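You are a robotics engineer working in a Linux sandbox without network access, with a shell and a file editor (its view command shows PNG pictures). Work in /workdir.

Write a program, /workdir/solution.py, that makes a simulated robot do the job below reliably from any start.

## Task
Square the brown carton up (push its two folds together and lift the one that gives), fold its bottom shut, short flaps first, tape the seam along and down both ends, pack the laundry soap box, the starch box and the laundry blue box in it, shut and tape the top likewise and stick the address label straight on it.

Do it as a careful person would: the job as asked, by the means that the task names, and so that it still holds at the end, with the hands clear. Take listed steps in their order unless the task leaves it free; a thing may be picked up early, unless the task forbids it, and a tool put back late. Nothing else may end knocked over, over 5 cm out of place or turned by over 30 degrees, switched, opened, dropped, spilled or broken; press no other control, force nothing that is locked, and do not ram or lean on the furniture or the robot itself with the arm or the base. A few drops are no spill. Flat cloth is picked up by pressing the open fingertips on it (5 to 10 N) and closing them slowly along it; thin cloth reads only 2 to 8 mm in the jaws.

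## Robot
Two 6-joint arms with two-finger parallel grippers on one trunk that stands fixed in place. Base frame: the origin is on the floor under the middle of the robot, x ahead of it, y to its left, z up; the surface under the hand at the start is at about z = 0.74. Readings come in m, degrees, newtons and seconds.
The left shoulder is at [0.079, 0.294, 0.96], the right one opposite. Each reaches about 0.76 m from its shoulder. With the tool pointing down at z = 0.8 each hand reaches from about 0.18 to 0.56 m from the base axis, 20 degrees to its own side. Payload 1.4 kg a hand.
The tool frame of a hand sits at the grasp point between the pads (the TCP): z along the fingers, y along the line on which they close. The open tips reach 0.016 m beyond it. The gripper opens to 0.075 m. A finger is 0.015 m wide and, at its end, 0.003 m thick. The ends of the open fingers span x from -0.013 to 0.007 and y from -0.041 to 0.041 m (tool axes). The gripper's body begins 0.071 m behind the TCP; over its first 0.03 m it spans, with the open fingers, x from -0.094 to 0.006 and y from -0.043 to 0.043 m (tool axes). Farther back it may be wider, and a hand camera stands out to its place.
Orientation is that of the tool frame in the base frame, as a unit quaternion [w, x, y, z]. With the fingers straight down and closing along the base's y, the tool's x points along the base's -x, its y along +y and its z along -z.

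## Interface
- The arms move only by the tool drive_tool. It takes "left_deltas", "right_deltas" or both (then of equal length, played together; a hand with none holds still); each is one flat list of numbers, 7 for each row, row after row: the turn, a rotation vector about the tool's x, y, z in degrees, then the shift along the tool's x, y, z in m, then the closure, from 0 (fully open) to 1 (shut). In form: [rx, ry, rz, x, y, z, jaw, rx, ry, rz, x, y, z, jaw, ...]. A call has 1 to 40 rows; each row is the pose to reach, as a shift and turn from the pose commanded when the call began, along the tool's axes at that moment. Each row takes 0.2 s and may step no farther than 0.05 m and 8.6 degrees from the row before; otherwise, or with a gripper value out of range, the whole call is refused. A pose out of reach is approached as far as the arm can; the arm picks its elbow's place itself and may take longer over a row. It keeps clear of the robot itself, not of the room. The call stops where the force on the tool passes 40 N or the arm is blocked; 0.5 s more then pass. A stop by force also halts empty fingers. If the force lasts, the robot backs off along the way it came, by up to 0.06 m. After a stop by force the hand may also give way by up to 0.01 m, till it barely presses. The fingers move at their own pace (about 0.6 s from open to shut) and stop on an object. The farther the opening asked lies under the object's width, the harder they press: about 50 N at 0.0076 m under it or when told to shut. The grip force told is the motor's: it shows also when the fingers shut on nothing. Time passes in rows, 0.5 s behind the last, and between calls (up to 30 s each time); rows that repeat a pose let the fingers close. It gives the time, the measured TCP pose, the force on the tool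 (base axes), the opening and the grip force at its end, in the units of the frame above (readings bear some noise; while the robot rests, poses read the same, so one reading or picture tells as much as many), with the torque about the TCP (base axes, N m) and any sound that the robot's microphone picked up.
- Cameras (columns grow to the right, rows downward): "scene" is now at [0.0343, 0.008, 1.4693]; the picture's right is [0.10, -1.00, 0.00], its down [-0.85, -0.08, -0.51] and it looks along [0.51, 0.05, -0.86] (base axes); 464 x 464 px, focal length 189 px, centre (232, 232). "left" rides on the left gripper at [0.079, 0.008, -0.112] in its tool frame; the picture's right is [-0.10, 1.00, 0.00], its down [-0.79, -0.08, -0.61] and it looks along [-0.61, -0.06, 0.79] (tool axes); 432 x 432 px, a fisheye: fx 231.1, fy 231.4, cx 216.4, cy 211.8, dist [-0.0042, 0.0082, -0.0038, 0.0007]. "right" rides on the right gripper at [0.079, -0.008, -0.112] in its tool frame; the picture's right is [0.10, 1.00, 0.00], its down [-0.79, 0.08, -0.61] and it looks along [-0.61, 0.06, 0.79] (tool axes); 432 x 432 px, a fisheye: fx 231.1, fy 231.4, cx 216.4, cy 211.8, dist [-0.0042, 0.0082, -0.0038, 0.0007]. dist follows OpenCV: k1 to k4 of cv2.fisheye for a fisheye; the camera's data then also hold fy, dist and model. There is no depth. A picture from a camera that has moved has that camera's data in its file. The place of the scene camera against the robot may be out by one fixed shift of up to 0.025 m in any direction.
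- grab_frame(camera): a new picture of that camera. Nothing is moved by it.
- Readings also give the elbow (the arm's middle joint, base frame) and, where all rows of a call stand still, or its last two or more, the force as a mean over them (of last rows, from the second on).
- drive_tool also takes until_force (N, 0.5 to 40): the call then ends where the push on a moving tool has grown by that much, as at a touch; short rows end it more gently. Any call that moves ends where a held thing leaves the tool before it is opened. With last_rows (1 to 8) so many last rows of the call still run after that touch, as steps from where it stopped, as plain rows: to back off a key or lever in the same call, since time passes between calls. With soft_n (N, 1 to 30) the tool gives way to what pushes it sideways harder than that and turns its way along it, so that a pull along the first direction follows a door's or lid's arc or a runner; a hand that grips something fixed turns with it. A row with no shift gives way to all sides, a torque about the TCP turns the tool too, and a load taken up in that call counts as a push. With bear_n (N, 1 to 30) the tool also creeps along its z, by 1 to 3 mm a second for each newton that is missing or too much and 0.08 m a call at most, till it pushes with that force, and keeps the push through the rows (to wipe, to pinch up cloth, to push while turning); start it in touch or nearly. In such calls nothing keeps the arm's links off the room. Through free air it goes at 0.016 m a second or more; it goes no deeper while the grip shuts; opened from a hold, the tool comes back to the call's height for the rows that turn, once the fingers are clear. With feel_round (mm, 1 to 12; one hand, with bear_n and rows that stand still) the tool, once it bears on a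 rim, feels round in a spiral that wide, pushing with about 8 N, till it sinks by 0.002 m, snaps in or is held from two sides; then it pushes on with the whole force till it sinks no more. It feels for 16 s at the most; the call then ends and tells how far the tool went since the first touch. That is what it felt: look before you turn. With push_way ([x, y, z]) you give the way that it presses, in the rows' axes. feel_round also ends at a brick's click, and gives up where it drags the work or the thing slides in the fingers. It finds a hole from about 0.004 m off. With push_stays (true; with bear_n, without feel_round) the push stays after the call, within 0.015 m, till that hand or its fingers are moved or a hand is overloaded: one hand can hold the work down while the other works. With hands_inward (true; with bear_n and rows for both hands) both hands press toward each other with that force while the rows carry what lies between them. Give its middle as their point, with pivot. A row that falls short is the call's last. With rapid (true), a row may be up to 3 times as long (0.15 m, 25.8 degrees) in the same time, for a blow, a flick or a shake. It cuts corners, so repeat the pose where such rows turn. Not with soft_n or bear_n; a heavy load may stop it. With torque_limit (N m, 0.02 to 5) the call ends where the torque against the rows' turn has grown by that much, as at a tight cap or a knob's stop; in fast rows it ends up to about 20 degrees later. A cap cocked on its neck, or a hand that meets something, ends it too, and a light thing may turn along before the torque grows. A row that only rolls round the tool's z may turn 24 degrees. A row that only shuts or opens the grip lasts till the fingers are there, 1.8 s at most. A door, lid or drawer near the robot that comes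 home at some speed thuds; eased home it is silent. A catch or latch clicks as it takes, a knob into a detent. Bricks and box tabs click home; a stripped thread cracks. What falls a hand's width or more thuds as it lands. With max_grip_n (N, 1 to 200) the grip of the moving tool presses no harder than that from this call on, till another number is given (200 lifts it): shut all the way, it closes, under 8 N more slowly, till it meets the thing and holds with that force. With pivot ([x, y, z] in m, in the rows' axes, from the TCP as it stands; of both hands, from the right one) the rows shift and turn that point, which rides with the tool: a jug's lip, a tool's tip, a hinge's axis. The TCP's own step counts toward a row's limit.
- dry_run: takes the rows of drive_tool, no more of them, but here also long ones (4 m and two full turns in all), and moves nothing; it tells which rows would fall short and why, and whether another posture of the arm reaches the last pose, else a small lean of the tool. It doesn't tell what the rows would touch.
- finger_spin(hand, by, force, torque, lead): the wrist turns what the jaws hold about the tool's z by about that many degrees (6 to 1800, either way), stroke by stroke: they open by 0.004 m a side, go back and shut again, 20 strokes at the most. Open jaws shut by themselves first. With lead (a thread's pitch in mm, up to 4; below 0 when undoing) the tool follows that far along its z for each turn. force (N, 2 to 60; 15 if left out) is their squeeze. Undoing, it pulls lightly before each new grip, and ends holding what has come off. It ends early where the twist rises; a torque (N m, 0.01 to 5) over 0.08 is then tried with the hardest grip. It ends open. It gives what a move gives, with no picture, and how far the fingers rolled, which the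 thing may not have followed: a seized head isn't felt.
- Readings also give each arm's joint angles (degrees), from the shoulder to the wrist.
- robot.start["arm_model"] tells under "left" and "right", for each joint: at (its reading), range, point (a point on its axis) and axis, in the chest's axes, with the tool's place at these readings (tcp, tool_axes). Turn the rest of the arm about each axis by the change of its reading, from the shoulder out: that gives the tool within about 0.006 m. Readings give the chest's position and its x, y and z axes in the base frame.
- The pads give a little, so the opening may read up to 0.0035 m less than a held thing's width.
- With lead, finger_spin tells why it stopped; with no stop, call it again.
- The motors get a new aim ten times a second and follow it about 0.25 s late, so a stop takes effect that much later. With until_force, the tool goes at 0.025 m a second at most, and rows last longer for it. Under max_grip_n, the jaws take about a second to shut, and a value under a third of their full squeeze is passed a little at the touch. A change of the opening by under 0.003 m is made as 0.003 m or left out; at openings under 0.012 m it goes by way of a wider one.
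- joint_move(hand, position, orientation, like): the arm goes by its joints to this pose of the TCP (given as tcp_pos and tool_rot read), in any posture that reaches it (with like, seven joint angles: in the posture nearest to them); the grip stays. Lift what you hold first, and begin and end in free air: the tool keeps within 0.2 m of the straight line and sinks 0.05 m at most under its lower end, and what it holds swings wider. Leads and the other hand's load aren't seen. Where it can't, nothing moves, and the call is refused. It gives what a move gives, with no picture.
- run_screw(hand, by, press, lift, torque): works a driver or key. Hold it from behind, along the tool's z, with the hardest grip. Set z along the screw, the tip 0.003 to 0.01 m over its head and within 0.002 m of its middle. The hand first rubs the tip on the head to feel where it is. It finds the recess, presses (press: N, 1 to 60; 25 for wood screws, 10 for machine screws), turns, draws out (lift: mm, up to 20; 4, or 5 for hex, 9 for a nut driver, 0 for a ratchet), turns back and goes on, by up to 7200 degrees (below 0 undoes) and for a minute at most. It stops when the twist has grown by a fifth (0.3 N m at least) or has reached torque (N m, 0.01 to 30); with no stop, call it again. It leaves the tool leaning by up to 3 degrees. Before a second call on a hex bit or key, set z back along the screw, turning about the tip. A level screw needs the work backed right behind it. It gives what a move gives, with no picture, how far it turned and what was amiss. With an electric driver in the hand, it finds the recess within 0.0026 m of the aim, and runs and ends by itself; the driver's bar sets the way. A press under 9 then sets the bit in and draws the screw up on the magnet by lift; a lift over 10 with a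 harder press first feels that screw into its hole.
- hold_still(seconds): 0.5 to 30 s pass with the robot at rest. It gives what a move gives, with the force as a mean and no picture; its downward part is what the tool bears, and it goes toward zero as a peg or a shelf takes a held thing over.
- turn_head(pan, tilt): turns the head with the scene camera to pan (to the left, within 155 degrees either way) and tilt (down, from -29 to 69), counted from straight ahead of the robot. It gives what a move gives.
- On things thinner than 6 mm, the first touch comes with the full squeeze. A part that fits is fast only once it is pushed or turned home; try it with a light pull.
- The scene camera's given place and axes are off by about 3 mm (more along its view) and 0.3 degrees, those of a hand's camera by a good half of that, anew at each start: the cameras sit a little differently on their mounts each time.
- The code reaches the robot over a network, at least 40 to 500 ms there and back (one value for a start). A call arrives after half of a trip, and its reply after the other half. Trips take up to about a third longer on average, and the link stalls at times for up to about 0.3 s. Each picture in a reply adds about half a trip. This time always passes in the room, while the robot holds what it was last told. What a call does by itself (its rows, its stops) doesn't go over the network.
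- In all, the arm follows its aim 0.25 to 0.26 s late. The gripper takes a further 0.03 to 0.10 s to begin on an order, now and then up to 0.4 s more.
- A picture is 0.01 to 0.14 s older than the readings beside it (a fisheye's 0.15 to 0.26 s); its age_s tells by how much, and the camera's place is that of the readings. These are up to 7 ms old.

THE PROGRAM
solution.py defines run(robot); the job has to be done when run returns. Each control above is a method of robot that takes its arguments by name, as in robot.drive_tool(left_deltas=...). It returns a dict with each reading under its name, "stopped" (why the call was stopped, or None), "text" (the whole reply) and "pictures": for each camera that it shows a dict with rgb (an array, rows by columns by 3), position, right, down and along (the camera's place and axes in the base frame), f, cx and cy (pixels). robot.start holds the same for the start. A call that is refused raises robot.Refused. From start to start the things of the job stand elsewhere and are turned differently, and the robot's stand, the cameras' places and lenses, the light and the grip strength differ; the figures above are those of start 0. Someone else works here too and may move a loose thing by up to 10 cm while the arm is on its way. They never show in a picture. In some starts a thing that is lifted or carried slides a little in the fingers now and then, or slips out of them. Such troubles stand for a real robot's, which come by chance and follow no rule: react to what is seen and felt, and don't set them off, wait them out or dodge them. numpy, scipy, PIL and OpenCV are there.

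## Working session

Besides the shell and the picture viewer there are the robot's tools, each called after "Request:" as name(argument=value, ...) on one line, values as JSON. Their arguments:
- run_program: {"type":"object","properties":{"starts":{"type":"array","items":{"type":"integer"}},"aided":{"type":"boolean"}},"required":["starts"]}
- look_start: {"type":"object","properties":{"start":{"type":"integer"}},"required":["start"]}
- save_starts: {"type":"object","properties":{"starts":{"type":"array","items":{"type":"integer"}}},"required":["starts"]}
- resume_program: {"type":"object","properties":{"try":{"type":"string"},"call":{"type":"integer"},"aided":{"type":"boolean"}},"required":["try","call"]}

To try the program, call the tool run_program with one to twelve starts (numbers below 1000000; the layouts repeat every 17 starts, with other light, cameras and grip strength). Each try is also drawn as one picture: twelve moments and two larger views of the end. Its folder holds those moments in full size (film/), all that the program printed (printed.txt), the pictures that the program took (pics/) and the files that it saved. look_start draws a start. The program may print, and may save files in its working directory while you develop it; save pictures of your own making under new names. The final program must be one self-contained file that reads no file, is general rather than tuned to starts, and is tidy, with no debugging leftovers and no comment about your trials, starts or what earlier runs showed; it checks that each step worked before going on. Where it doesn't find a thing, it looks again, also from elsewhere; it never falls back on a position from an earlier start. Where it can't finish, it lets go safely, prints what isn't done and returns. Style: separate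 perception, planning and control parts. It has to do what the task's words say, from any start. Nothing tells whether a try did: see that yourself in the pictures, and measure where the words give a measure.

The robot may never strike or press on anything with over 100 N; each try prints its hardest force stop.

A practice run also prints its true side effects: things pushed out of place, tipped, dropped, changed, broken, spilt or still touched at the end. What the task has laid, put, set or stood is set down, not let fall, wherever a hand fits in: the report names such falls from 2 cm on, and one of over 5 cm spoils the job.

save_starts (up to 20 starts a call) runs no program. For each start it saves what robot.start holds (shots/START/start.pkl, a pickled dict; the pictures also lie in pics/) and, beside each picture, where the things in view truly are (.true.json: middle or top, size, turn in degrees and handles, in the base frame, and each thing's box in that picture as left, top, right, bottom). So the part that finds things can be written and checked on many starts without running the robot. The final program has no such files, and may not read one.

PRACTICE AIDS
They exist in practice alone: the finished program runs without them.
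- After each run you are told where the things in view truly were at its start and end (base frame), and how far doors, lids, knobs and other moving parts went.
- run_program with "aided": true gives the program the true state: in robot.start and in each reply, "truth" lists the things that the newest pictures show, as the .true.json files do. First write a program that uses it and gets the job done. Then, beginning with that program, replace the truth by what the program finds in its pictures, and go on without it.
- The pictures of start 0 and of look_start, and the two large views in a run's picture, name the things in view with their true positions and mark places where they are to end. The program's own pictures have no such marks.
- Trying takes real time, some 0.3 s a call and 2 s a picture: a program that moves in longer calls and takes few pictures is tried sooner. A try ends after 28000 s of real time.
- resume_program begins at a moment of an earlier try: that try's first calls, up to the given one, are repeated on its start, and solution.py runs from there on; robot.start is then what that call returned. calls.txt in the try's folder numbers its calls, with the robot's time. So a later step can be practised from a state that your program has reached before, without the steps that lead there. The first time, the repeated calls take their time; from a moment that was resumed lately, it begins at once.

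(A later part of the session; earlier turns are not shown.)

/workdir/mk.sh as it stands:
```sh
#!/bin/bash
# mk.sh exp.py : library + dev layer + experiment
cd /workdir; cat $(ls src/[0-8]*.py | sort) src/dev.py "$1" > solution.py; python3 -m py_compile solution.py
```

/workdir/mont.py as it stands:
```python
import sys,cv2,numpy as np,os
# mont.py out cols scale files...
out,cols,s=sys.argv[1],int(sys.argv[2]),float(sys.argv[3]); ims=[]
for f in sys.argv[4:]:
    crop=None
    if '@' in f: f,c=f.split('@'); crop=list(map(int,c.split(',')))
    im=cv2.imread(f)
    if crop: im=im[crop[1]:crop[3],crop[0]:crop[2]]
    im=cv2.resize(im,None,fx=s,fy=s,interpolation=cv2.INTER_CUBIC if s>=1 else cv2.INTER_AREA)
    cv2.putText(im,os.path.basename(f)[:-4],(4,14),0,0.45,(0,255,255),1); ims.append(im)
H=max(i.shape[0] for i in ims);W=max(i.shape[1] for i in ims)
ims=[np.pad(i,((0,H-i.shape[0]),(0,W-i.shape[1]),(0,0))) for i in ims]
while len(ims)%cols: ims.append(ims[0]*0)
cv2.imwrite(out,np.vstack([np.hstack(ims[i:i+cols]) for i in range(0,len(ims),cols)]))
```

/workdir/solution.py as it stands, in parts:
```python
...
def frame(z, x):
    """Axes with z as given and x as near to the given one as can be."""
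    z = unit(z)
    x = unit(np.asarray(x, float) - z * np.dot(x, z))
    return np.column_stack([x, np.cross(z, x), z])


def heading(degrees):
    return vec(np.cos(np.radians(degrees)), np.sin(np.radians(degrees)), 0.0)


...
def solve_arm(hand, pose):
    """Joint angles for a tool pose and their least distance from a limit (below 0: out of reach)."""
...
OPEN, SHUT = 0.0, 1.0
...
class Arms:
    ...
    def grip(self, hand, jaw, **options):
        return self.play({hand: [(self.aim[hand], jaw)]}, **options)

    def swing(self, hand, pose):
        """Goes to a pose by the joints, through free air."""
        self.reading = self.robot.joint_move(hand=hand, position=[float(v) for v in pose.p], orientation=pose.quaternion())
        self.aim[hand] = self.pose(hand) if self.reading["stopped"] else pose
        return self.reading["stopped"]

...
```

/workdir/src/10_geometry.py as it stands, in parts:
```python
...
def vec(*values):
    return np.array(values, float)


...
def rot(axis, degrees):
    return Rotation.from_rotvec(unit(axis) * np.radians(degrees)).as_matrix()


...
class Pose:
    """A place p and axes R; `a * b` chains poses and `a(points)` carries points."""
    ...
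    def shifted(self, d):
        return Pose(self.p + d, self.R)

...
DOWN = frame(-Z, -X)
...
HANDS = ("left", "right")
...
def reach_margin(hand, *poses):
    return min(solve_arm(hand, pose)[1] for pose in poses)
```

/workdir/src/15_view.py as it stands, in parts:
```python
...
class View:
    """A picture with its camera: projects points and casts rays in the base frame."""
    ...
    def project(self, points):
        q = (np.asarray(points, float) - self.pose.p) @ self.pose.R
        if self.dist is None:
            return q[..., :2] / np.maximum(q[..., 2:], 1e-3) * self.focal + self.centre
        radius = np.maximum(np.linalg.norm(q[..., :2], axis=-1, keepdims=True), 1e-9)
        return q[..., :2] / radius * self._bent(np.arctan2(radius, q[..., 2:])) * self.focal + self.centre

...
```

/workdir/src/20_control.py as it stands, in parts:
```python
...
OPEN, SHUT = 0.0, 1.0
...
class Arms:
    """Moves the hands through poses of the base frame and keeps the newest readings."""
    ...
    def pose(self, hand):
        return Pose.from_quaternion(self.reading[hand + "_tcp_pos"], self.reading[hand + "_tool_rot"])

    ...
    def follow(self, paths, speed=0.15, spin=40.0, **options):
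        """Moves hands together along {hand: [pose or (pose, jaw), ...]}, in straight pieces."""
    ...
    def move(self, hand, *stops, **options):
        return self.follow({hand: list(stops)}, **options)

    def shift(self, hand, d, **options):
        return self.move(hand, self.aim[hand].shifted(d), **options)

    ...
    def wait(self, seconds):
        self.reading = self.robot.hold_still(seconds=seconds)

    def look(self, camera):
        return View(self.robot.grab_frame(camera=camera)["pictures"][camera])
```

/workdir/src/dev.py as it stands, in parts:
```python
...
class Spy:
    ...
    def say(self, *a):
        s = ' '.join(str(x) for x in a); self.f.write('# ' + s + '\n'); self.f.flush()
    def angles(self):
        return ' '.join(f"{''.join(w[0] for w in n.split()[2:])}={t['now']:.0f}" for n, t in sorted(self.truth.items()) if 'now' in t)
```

View /workdir/v/a.png

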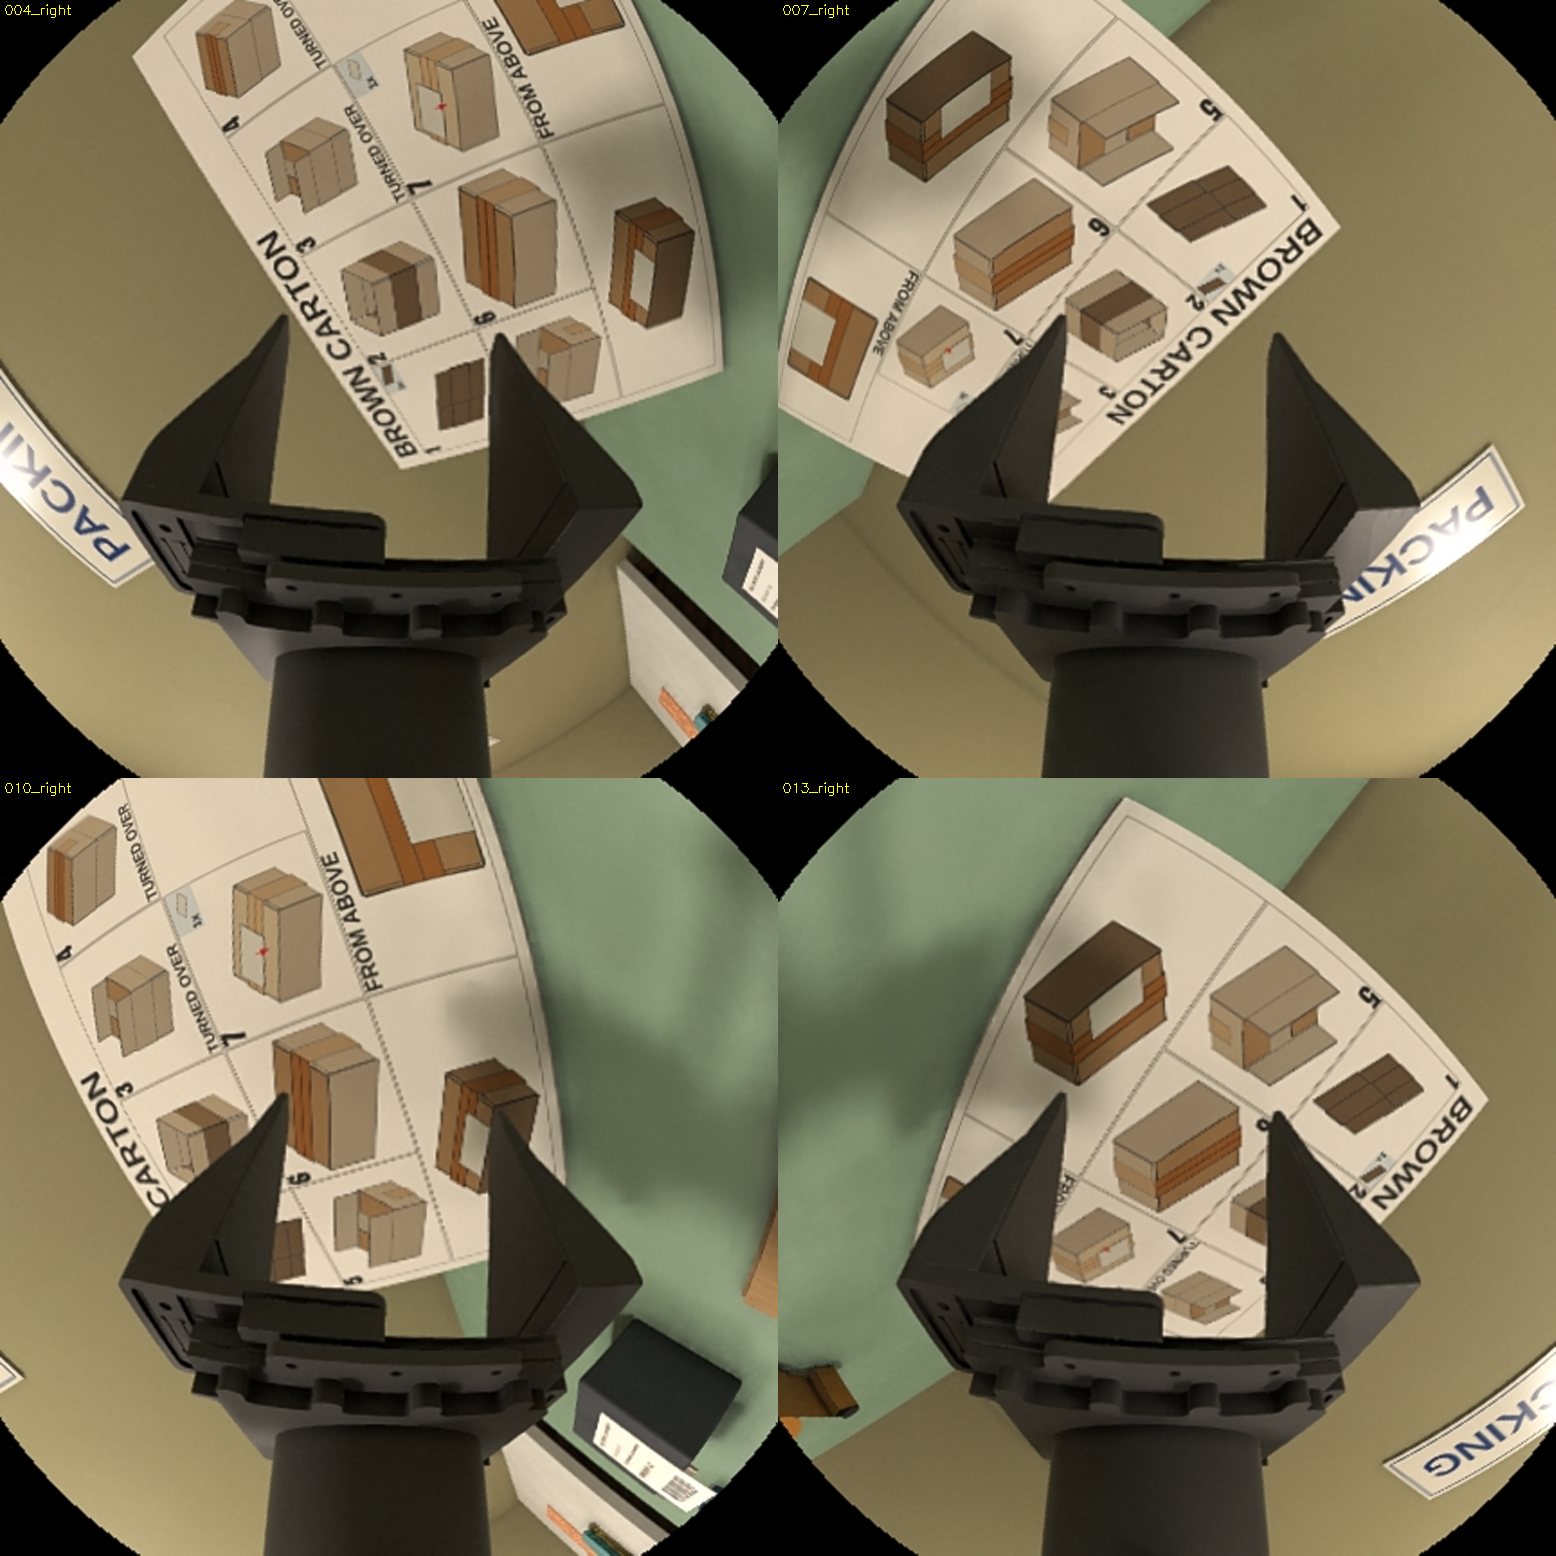

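View /workdir/v/b.png

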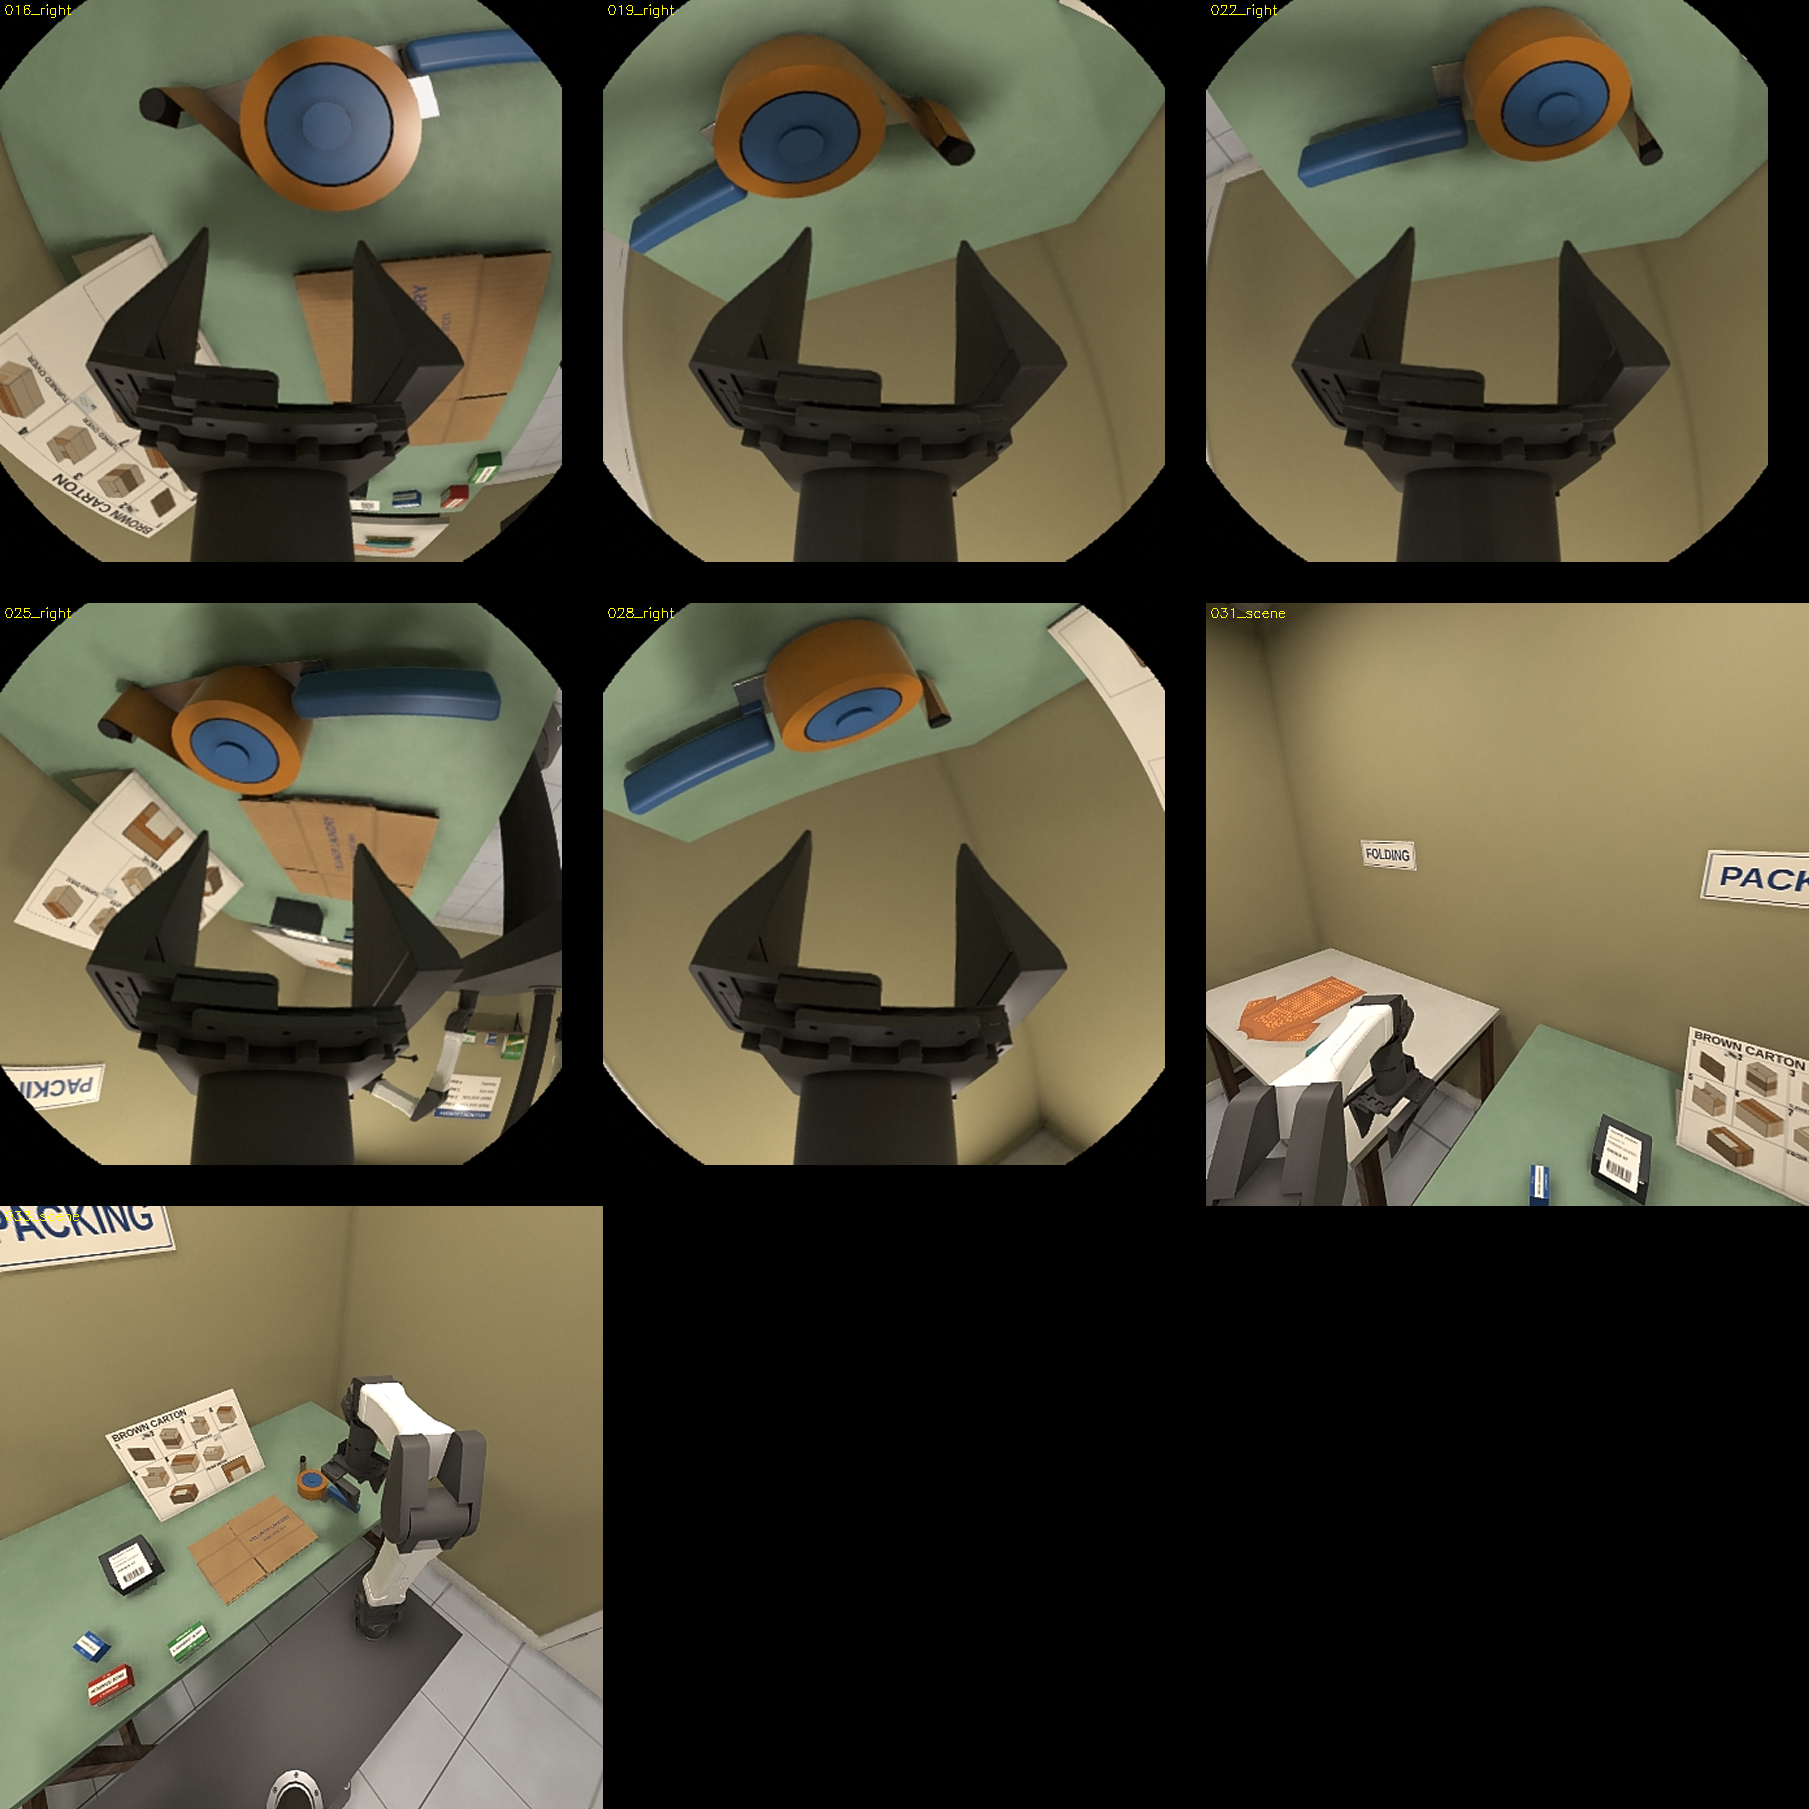

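```bash
cd /workdir; K=runs/003_start12/k; python3 - <<'E'
import cv2,numpy as np
K='runs/003_start12/k/'
ims=[]
for f,(x,y) in [('016_right',(140,85)),('019_right',(255,100)),('022_right',(335,105)),('025_right',(105,90)),('028_right',(255,80)),('013_right',(25,340))]:
    im=cv2.imread(K+f+'.png'); x0=max(0,x-45); im=im[y-45:y+45,x0:x0+90]
    im=(255*(im/255.)**0.6).astype(np.uint8)
    ims.append(cv2.resize(im,None,fx=5,fy=5,interpolation=cv2.INTER_CUBIC))
cv2.imwrite('v/a.png',np.vstack([np.hstack(ims[:3]),np.hstack(ims[3:])]))
E
python3 - <<'E'
exec(open('/workdir/src/10_geometry.py').read());exec(open('/workdir/src/15_view.py').read())
import pickle,json
np.set_printoptions(precision=3,suppress=True)
# scene camera check: box centroid vs truth
for i in range(17):
    s=pickle.load(open(f'/workdir/shots/{i}/start.pkl','rb')); v=View(s['pictures']['scene'])
    out=[]
    for t in json.load(open(f'/workdir/shots/{i}/pics/000_scene.true.json'))['things']:
        if t['name'].endswith(' box') and 'box' in t:
            c=np.array(t['centre']);h=np.array(t['size'])/2
            C=np.array([[a,b,d] for a in(-1,1) for b in(-1,1) for d in(-1,1)])*h@rot(Z,t['yaw']).T+c
            u=v.project(C); bb=np.r_[u.min(0),u.max(0)]
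            out.append(np.array(t['box'])-bb)
    print(i,v.pose.p,np.mean(out,0) if out else None)
E
```

```text
0 [0.034 0.008 1.469] [-2.328  0.807 -2.315  0.926]
1 [0.035 0.    1.47 ] [ 1.574 -2.276  0.81  -2.957]
2 [ 0.035 -0.013  1.471] [ 0.444 -0.837 -0.188 -1.784]
3 [0.034 0.001 1.469] [ 1.915 -2.152  1.218 -3.166]
4 [ 0.04  -0.015  1.476] [-2.494  2.588 -2.7    2.38 ]
5 [ 0.036 -0.003  1.471] [2.936 3.059 2.816 2.717]
6 [ 0.033 -0.003  1.468] [-2.437 -1.721 -3.532 -2.875]
7 [0.02  0.001 1.458] [ 2.83  -1.613  2.034 -3.   ]
8 [ 0.035 -0.011  1.47 ] [ 2.983  0.434  2.965 -1.775]
9 [0.029 0.025 1.468] [-1.347  2.741 -1.793  2.52 ]
10 [0.025 0.025 1.465] [1.353 5.483 0.499 5.078]
11 [0.037 0.005 1.472] [-2.857 -1.205 -3.232 -1.702]
12 [ 0.034 -0.005  1.469] [ 0.153 -3.402 -0.208 -4.07 ]
13 [ 0.046 -0.     1.482] [-3.32   2.51  -3.283  2.82 ]
14 [ 0.032 -0.002  1.466] [ 3.219  0.124  2.411 -3.295]
15 [ 0.042 -0.015  1.479] [-0.583  4.835 -0.703  4.563]
16 [ 0.03  -0.006  1.465] [-0.37  -2.513 -0.522 -2.772]
```

View /workdir/v/a.png

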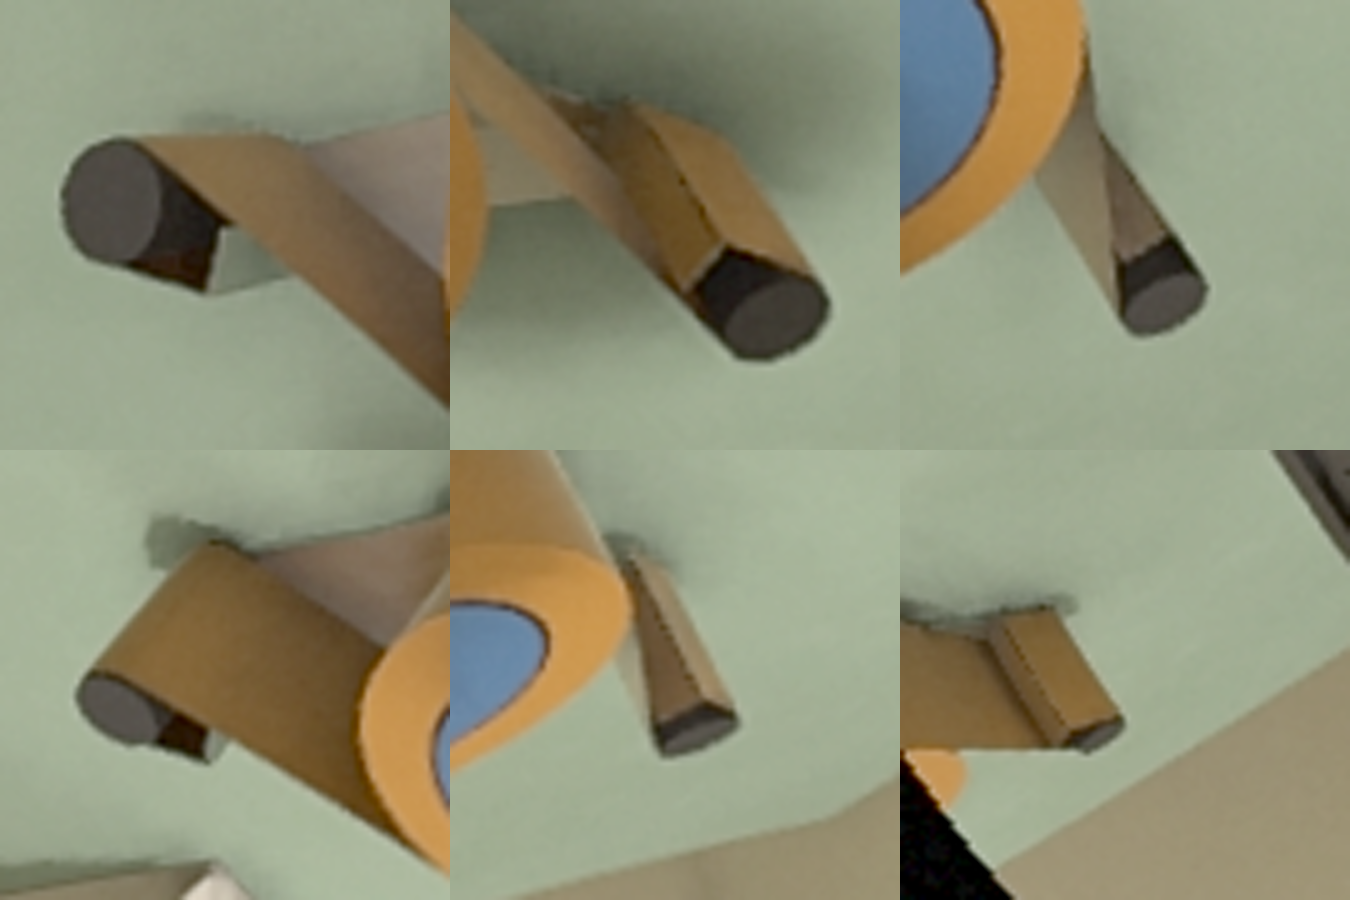

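```bash
cd /workdir; cat > exp/e2.py <<'E'
def tip_pose(tip,R): return Pose(np.array(tip)-R[:,2]*0.016,R)
def run(robot):
    S=Spy(robot); A=Arms(S)
    c=vec(0.47,-0.18,0.74)
    RL=rot(X,-45)@DOWN; RR=rot(X,45)@DOWN
    L0=tip_pose(c+vec(0,0.1+0.012,0.003),RL); R0=tip_pose(c+vec(0,-0.24-0.012,0.003),RR)
    S.say(reach_margin('left',L0),reach_margin('right',R0))
    A.follow({'left':[(L0.shifted(0.12*Z),SHUT)],'right':[(R0.shifted(0.12*Z),SHUT)]})
    A.follow({'left':[L0.shifted(0.02*Z)],'right':[R0.shifted(0.02*Z)]})
    A.look('left');A.look('right')
    for h in HANDS:
        A.shift(h,-0.035*Z,speed=0.02,until_force=5)
        A.wait(0.5)
    A.look('left');A.look('right');A.look('scene')
    zl=A.pose('left').p[2]; zr=A.pose('right').p[2]
    L1=L0.shifted(vec(0,-0.012,zl-L0.p[2]+0.002)); R1=R0.shifted(vec(0,0.012,zr-R0.p[2]+0.002))
    A.follow({'left':[L1],'right':[R1]},speed=0.02); S.say(S.angles())
    A.follow({'left':[L1.shifted(-0.003*Y)],'right':[R1.shifted(0.005*Y)]},speed=0.02); S.say(S.angles())
    A.look('right')
    def arc(a): return R1.shifted(vec(0,0.005+0.135*(1-np.cos(np.radians(a))),0.135*np.sin(np.radians(a))))
    for a0,a1 in [(0,10),(10,30),(30,60),(60,90)]:
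        A.move('right',*[arc(a) for a in np.linspace(a0,a1,6)[1:]],speed=0.05)
        A.look('scene'); S.say(S.angles())
    A.look('left');A.look('right')
    A.move('right',*[arc(a) for a in np.linspace(90,40,6)[1:]],speed=0.08)
    A.look('scene'); S.say(S.angles())
    A.wait(3)
    A.look('scene'); S.say(S.angles())
E
./mk.sh exp/e2.py
```

```text
(no output)
```

Request:
run_program(starts=[12], aided=true)

```text
start 12: the program ran to its end; ended at 34 s after 28 calls; force stops 0; side effects: order label feed is still touched; order label is still touched; picture: runs/004_start12/film.png
truly, at the start (base frame, m): brown carton middle [0.47, -0.18, 0.742], turned -90.0 degrees; laundry soap box middle [0.326, 0.03, 0.755], turned -90.0 degrees; brown carton inside top [0.428, -0.18, 0.813], turned -90.0 degrees; starch box middle [0.353, 0.202, 0.758], turned 81.0 degrees; laundry blue box middle [0.465, 0.214, 0.757], turned -158.0 degrees; address label middle [0.58, 0.06, 0.815], turned -90.0 degrees; brown carton left bottom flap middle [0.39, -0.15, 0.748], turned to 0.0 degrees (shut 90.0, open 0.0); brown carton front bottom flap middle [0.386, -0.18, 0.742], turned to 0.0 degrees (shut 90.0, open 0.0); brown carton left wall middle [0.47, -0.15, 0.748], turned to 2.0 degrees (shut 90.0, open 0.0); brown carton back bottom flap middle [0.386, -0.32, 0.751], turned to 0.0 degrees (shut 90.0, open 0.0); brown carton back wall middle [0.47, -0.32, 0.751], turned to 178.0 degrees (shut 90.0, open 0.0); brown carton left top flap middle [0.55, -0.15, 0.748], turned to 0.0 degrees (shut 90.0, open 0.0); brown carton front top flap middle [0.554, -0.18, 0.742], turned to 0.0 degrees (shut 90.0, open 0.0); brown carton back top flap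 middle [0.554, -0.32, 0.751], turned to 0.0 degrees (shut 90.0, open 0.0); label feeder middle [0.606, 0.06, 0.777], turned -90.0 degrees; blue tape gun middle [0.488, -0.553, 0.769], turned 5.0 degrees
truly, at the end (base frame, m): brown carton middle [0.47, -0.18, 0.742], turned -90.0 degrees; laundry soap box middle [0.326, 0.03, 0.755], turned -90.0 degrees; brown carton inside top [0.428, -0.18, 0.813], turned -90.0 degrees; starch box middle [0.353, 0.202, 0.758], turned 81.0 degrees; laundry blue box middle [0.465, 0.214, 0.757], turned -158.0 degrees; address label middle [0.58, 0.06, 0.815], turned -90.0 degrees; brown carton left wall middle [0.47, -0.15, 0.748], turned to 2.0 degrees (shut 90.0, open 0.0); brown carton right wall middle [0.47, -0.35, 0.744], turned to 2.0 degrees (shut 90.0, open 0.0); brown carton back wall middle [0.47, -0.32, 0.751], turned to 178.0 degrees (shut 90.0, open 0.0); brown carton right bottom flap middle [0.39, -0.35, 0.744], turned to -0.0 degrees (shut 90.0, open 0.0); brown carton left bottom flap middle [0.39, -0.15, 0.748], turned to 0.0 degrees (shut 90.0, open 0.0); brown carton back bottom flap middle [0.386, -0.32, 0.751], turned to 0.0 degrees (shut 90.0, open 0.0); brown carton left top flap middle [0.55, -0.15, 0.748], turned to 0.0 degrees (shut 90.0, open 0.0); brown carton right top flap middle [0.55, -0.35, 0.744], turned to -0.0 degrees (shut 90.0, open 0.0); brown carton back top flap middle [0.554, -0.32, 0.751], turned to 0.0 degrees (shut 90.0, open 0.0); brown carton front bottom flap middle [0.386, -0.18, 0.742], turned to 0.0 degrees (shut 90.0, open 0.0)
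truly, parts that move: brown carton left bottom flap turns from 90 (shut) to 0 (open) degrees: 0 at the start, 0 to 0 on the way, 0 at the end; brown carton front bottom flap turns from 90 (shut) to 0 (open) degrees: 0 at the start, 0 to 0 on the way, 0 at the end; brown carton left wall turns from 90 (shut) to 0 (open) degrees: 2 at the start, 2 to 2 on the way, 2 at the end; brown carton back bottom flap turns from 90 (shut) to 0 (open) degrees: 0 at the start, 0 to 0 on the way, 0 at the end; brown carton back wall turns from 90 (shut) to 0 (open) degrees: 178 at the start, 178 to 178 on the way, 178 at the end; brown carton left top flap turns from 90 (shut) to 0 (open) degrees: 0 at the start, 0 to 0 on the way, 0 at the end; brown carton front top flap turns from 90 (shut) to 0 (open) degrees: 0 at the start, 0 to 0 on the way, 0 at the end; brown carton back top flap turns from 90 (shut) to 0 (open) degrees: 0 at the start, 0 to 0 on the way, 0 at the end
```

```bash
cd /workdir; R=runs/004_start12; grep -v grab_frame $R/log.txt | cut -c1-220; K=$R/k; python3 mont.py v/a.png 4 0.9 $(ls $K/*.png | head -8)
```

```text
# 49.27022594441944 -24.776238485968662
1 drive_tool {'left_deltas': 10, 'right_deltas': 10} t=2.2 stop=None
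     left p=[0.438, -0.0182, 0.9014] F=[-4.4, 2.0, -0.5] T=[0.01, -0.03, -0.01] o=0.015 g=0.1
     right p=[0.4416, -0.3886, 0.8943] F=[-5.2, 3.0, -0.7] T=[-0.06, 0.01, 0.0] o=0.0153 g=0.0
     !! right hand out of reach, approached as far as the arm can: row 8 (row 8: joint 4 at its end (1 is at the shoulder); short by 0.006 m and 1.0 degrees)
2 drive_tool {'left_deltas': 4, 'right_deltas': 4} t=3.8 stop=None
     left p=[0.4382, -0.0045, 0.8022] F=[1.1, -1.6, 1.2] T=[0.07, 0.02, 0.06] o=0.0 g=42.7
     right p=[0.4428, -0.4043, 0.7945] F=[-0.3, 0.3, 1.2] T=[0.05, 0.05, -0.01] o=0.0 g=39.8
5 drive_tool {'left_deltas': 9, 'until_force': 5} t=6.2 stop=stopped in row 5 (left hand): the force on the tool changed by as much as was asked; the commanded pose now lies on the row's line, as far along as the tool go
     left p=[0.4382, -0.003, 0.7904] F=[-2.0, 1.2, 0.8] T=[0.13, -0.21, 0.03] o=0.0 g=42.9
     !! stopped in row 5 (left hand): the force on the tool changed by as much as was asked; the commanded pose now lies on the row's line, as far along as the tool got
6 hold_still {'seconds': 0.5} t=7.4 stop=None
     left p=[0.4383, -0.0029, 0.7903] F=[-1.6, 0.8, 2.2] T=[0.11, -0.25, 0.14] o=0.0 g=42.8
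     right p=[0.4429, -0.4041, 0.7947] F=[0.2, -0.6, 1.0] T=[-0.04, 0.0, 0.0] o=0.0 g=39.3
7 drive_tool {'right_deltas': 9, 'until_force': 5} t=9.3 stop=stopped in row 6 (right hand): the force on the tool changed by as much as was asked; the commanded pose now lies on the row's line, as far along as the tool 
     right p=[0.4424, -0.4069, 0.7781] F=[1.4, -1.6, -1.0] T=[0.02, -0.02, -0.03] o=0.0 g=40.1
     !! stopped in row 6 (right hand): the force on the tool changed by as much as was asked; the commanded pose now lies on the row's line, as far along as the tool got
8 hold_still {'seconds': 0.5} t=10.5 stop=None
     left p=[0.4381, -0.0033, 0.7906] F=[0.4, 0.4, 0.7] T=[0.09, -0.07, 0.02] o=0.0 g=43.0
     right p=[0.4424, -0.4069, 0.7782] F=[1.6, -1.5, -0.9] T=[-0.01, -0.01, 0.0] o=0.0 g=39.4
12 drive_tool {'left_deltas': 19, 'right_deltas': 19} t=14.8 stop=None
     left p=[0.462, -0.0469, 0.7953] F=[-4.4, 4.0, 5.3] T=[0.3, -0.46, 0.3] o=0.0 g=43.2
     right p=[0.4594, -0.4223, 0.7809] F=[-3.6, 1.9, 0.8] T=[-0.08, 0.02, 0.02] o=0.0 g=39.4
     !! right hand out of reach, approached as far as the arm can: row 13 (row 13: joint 4 at its end (1 is at the shoulder); short by 0.004 m and 1.0 degrees)
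# bbf=0 btf=0 bw=178 fbf=0 ftf=0 lbf=0 ltf=0 lw=2 rbf=-0 rw=2
13 drive_tool {'left_deltas': 2, 'right_deltas': 2} t=15.9 stop=None
     left p=[0.4625, -0.0496, 0.7954] F=[-3.8, 5.1, 5.2] T=[0.21, -0.38, 0.24] o=0.0 g=43.1
     right p=[0.4578, -0.4176, 0.7784] F=[3.6, -2.8, -0.5] T=[-0.03, 0.04, 0.01] o=0.0 g=39.9
# bbf=0 btf=0 bw=178 fbf=0 ftf=0 lbf=0 ltf=0 lw=2 rbf=-0 rw=2
15 drive_tool {'right_deltas': 5} t=18.0 stop=None
     right p=[0.4579, -0.4138, 0.8014] F=[4.8, -3.7, -1.5] T=[-0.07, 0.03, 0.05] o=0.0 g=39.7
# bbf=0 btf=0 bw=178 fbf=0 ftf=0 lbf=0 ltf=0 lw=2 rbf=-0 rw=2
17 drive_tool {'right_deltas': 5} t=20.1 stop=None
     right p=[0.4569, -0.3937, 0.8434] F=[4.4, -3.0, -0.5] T=[-0.04, 0.0, 0.04] o=0.0 g=39.7
# bbf=0 btf=0 bw=178 fbf=0 ftf=0 lbf=0 ltf=0 lw=2 rbf=-0 rw=2
19 drive_tool {'right_deltas': 10} t=23.2 stop=None
     right p=[0.4571, -0.3414, 0.8903] F=[0.1, -0.9, -1.0] T=[0.03, -0.01, 0.0] o=0.0 g=39.8
# bbf=0 btf=0 bw=178 fbf=0 ftf=0 lbf=0 ltf=0 lw=2 rbf=-0 rw=2
21 drive_tool {'right_deltas': 10} t=26.2 stop=None
     right p=[0.4581, -0.2739, 0.9043] F=[3.5, -0.8, 0.6] T=[-0.06, 0.0, 0.04] o=0.0 g=40.1
# bbf=0 btf=0 bw=178 fbf=0 ftf=0 lbf=0 ltf=0 lw=2 rbf=-0 rw=2
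25 drive_tool {'right_deltas': 10} t=29.9 stop=None
     right p=[0.4587, -0.3771, 0.8652] F=[-4.4, 3.5, -0.2] T=[0.01, -0.02, -0.01] o=0.0 g=39.7
# bbf=0 btf=0 bw=178 fbf=0 ftf=0 lbf=0 ltf=0 lw=2 rbf=-0 rw=2
27 hold_still {'seconds': 3} t=33.9 stop=None
     left p=[0.4629, -0.0503, 0.7954] F=[-1.9, 3.8, 6.3] T=[0.28, -0.53, 0.35] o=0.0 g=42.9
     right p=[0.4588, -0.3772, 0.8652] F=[-2.9, 1.9, -0.8] T=[0.03, -0.05, -0.01] o=0.0 g=39.8
# bbf=0 btf=0 bw=178 fbf=0 ftf=0 lbf=0 ltf=0 lw=2 rbf=-0 rw=2
```

View /workdir/v/a.png

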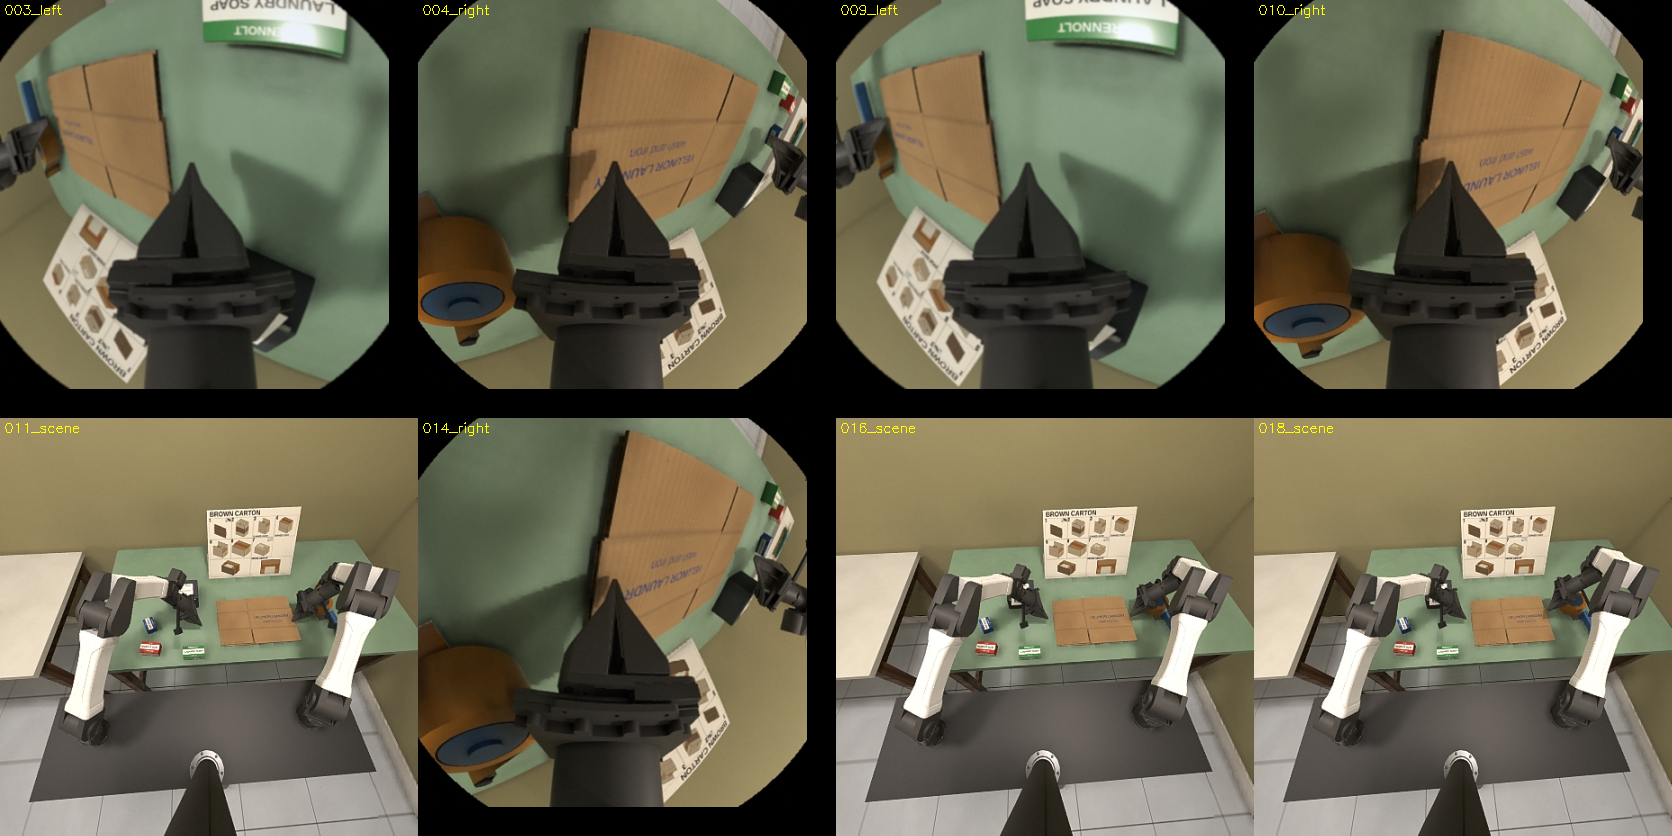

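```bash
cd /workdir; cat > exp/e3.py <<'E'
def tip_pose(tip,R): return Pose(np.array(tip)-R[:,2]*0.016,R)
def run(robot):
    S=Spy(robot); A=Arms(S)
    # shape of the left gripper, seen by the right camera and the head
    A.swing('right',Pose([0.30,-0.10,1.08],frame([0.3,1,0],[0,0,-1])))
    for R in [DOWN,rot(Z,-90)@DOWN]:
        A.swing('left',Pose([0.34,0.10,0.94],R))
        for j in (OPEN,SHUT):
            A.grip('left',j); A.look('right')
    A.swing('right',Pose([0.35,-0.3,0.95],DOWN))
    c=vec(0.445,-0.088,0.74); u=heading(92)
    RL=rot(Y,-15)@rot(X,-35)@DOWN; RR=rot(Y,-20)@rot(X,35)@DOWN
    c=c-0.02*X
    L0=tip_pose(c+u*0.115+0.003*Z,RL); R0=tip_pose(c-u*0.255+0.003*Z,RR)
    S.say(reach_margin('left',L0),reach_margin('right',R0))
    A.swing('left',L0.shifted(0.12*Z)); A.swing('right',R0.shifted(0.12*Z))
    A.follow({'left':[(L0.shifted(0.02*Z),SHUT)],'right':[(R0.shifted(0.02*Z),SHUT)]})
    for h in HANDS:
        A.shift(h,-0.035*Z,speed=0.02,until_force=5)
    A.look('left');A.look('right');A.look('scene')
    zl=A.pose('left').p[2]; zr=A.pose('right').p[2]
    L1=L0.shifted(vec(0,-0.015,zl-L0.p[2]+0.001)); R1=R0.shifted(vec(0,0.015,zr-R0.p[2]+0.001))
    A.follow({'left':[L1],'right':[R1]},speed=0.02); S.say(S.angles())
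    A.follow({'left':[L1.shifted(-0.003*Y)],'right':[R1.shifted(0.005*Y)]},speed=0.02); S.say(S.angles())
    A.look('right')
    def arc(a): return R1.shifted(vec(0,0.005+0.135*(1-np.cos(np.radians(a))),0.135*np.sin(np.radians(a))))
    for a0,a1 in [(0,10),(10,30),(30,60),(60,90)]:
        A.move('right',*[arc(a) for a in np.linspace(a0,a1,6)[1:]],speed=0.05)
        A.look('scene'); S.say(S.angles())
    A.look('left');A.look('right')
    A.move('right',*[arc(a).shifted(-0.02*Y) for a in np.linspace(90,40,6)[1:]],speed=0.08)
    A.look('scene'); S.say(S.angles())
    A.wait(3)
    A.look('scene'); S.say(S.angles())
E
./mk.sh exp/e3.py; cat > chk.py <<'E'
exec(open('/workdir/solution.py').read())
def tip_pose(tip,R): return Pose(np.array(tip)-R[:,2]*0.016,R)
c=vec(0.425,-0.088,0.74); u=heading(92)
RL=rot(Y,-15)@rot(X,-35)@DOWN; RR=rot(Y,-20)@rot(X,35)@DOWN
L0=tip_pose(c+u*0.115+0.003*Z,RL); R0=tip_pose(c-u*0.255+0.003*Z,RR)
for d in (0,0.12): print(solve_arm('left',L0.shifted(d*Z)),solve_arm('right',R0.shifted(d*Z)))
print(solve_arm('right',Pose([0.30,-0.10,1.08],frame([0.3,1,0],[0,0,-1]))))
for R in [DOWN,rot(Z,-90)@DOWN]: print(solve_arm('left',Pose([0.34,0.10,0.94],R)))
E
python3 chk.py
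```

```text
(array([ 24.7907,  42.9665, 109.525 ,  -1.1796,  64.4168,  26.6823]), 62.41683293991292) (array([-22.0369,  44.9425, 102.6126,  29.137 ,  50.447 , -27.2115]), 48.446993617881844)
(array([ 24.7907,  27.0503, 102.9556,  21.306 ,  64.4168,  26.6823]), 62.41683293991292) (array([-22.0369,  30.6975,  95.1219,  50.8727,  50.447 , -27.2115]), 37.12729625450454)
(array([ 11.9592, -32.8227, 149.8387, -27.016 ,  28.6585,   0.    ]), 25.1613030711722)
(array([31.6864, 24.4463, 83.8677, 71.686 , 90.    , 31.6864]), 16.31401560267821)
(array([ 41.0698,  22.3137,  86.8891,  70.7971,  90.    , -48.9302]), 17.20285035603409)
```

Request:
run_program(starts=[0], aided=true)

```text
start 0: the program ran to its end; ended at 44 s after 37 calls; force stops 0; side effects: none; picture: runs/005_start0/film.png
truly, at the start (base frame, m): brown carton middle [0.445, -0.088, 0.742], turned -88.0 degrees; laundry soap box middle [0.358, 0.17, 0.755], turned -145.0 degrees; brown carton inside top [0.403, -0.09, 0.813], turned -88.0 degrees; starch box middle [0.535, 0.088, 0.758], turned -168.0 degrees; laundry blue box middle [0.346, 0.267, 0.757], turned 44.0 degrees; address label middle [0.499, 0.217, 0.815], turned -71.0 degrees; brown carton left bottom flap middle [0.364, -0.061, 0.748], turned to 0.0 degrees (shut 90.0, open 0.0); label feeder middle [0.523, 0.225, 0.777], turned -71.0 degrees; brown carton front bottom flap middle [0.361, -0.092, 0.742], turned to 0.0 degrees (shut 90.0, open 0.0); brown carton left wall middle [0.444, -0.058, 0.748], turned to 2.0 degrees (shut 90.0, open 0.0); brown carton back bottom flap middle [0.366, -0.231, 0.751], turned to 0.0 degrees (shut 90.0, open 0.0); brown carton back wall middle [0.45, -0.228, 0.751], turned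 to 178.0 degrees (shut 90.0, open 0.0); brown carton left top flap middle [0.524, -0.055, 0.748], turned to 0.0 degrees (shut 90.0, open 0.0); brown carton front top flap middle [0.529, -0.085, 0.742], turned to 0.0 degrees (shut 90.0, open 0.0); brown carton back top flap middle [0.534, -0.225, 0.751], turned to 0.0 degrees (shut 90.0, open 0.0)
truly, at the end (base frame, m): brown carton middle [0.445, -0.084, 0.742], turned -88.0 degrees; laundry soap box middle [0.358, 0.17, 0.755], turned -145.0 degrees; brown carton inside top [0.403, -0.086, 0.813], turned -88.0 degrees; starch box middle [0.535, 0.088, 0.758], turned -168.0 degrees; laundry blue box middle [0.346, 0.267, 0.757], turned 44.0 degrees; address label middle [0.499, 0.217, 0.815], turned -71.0 degrees; brown carton left wall middle [0.444, -0.054, 0.748], turned to 2.0 degrees (shut 90.0, open 0.0); brown carton left bottom flap middle [0.364, -0.057, 0.748], turned to 0.0 degrees (shut 90.0, open 0.0); brown carton right wall middle [0.45, -0.255, 0.744], turned to 2.0 degrees (shut 90.0, open 0.0); brown carton front bottom flap middle [0.361, -0.087, 0.742], turned to 0.0 degrees (shut 90.0, open 0.0); brown carton left top flap middle [0.524, -0.052, 0.748], turned to 0.0 degrees (shut 90.0, open 0.0); brown carton right bottom flap middle [0.37, -0.257, 0.744], turned to -0.0 degrees (shut 90.0, open 0.0); brown carton back wall middle [0.449, -0.224, 0.751], turned to 178.0 degrees (shut 90.0, open 0.0); brown carton back bottom flap middle [0.366, -0.227, 0.751], turned to 0.0 degrees (shut 90.0, open 0.0); blue tape gun middle [0.489, -0.453, 0.769], turned 5.0 degrees; brown carton back top flap middle [0.533, -0.222, 0.751], turned to 0.0 degrees (shut 90.0, open 0.0)
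truly, parts that move: brown carton left bottom flap turns from 90 (shut) to 0 (open) degrees: 0 at the start, 0 to 0 on the way, 0 at the end; brown carton front bottom flap turns from 90 (shut) to 0 (open) degrees: 0 at the start, 0 to 0 on the way, 0 at the end; brown carton left wall turns from 90 (shut) to 0 (open) degrees: 2 at the start, 2 to 2 on the way, 2 at the end; brown carton back bottom flap turns from 90 (shut) to 0 (open) degrees: 0 at the start, 0 to 0 on the way, 0 at the end; brown carton back wall turns from 90 (shut) to 0 (open) degrees: 178 at the start, 178 to 178 on the way, 178 at the end; brown carton left top flap turns from 90 (shut) to 0 (open) degrees: 0 at the start, 0 to 0 on the way, 0 at the end; brown carton front top flap turns from 90 (shut) to 0 (open) degrees: 0 at the start, 0 to 0 on the way, 0 at the end; brown carton back top flap turns from 90 (shut) to 0 (open) degrees: 0 at the start, 0 to 0 on the way, 0 at the end
```

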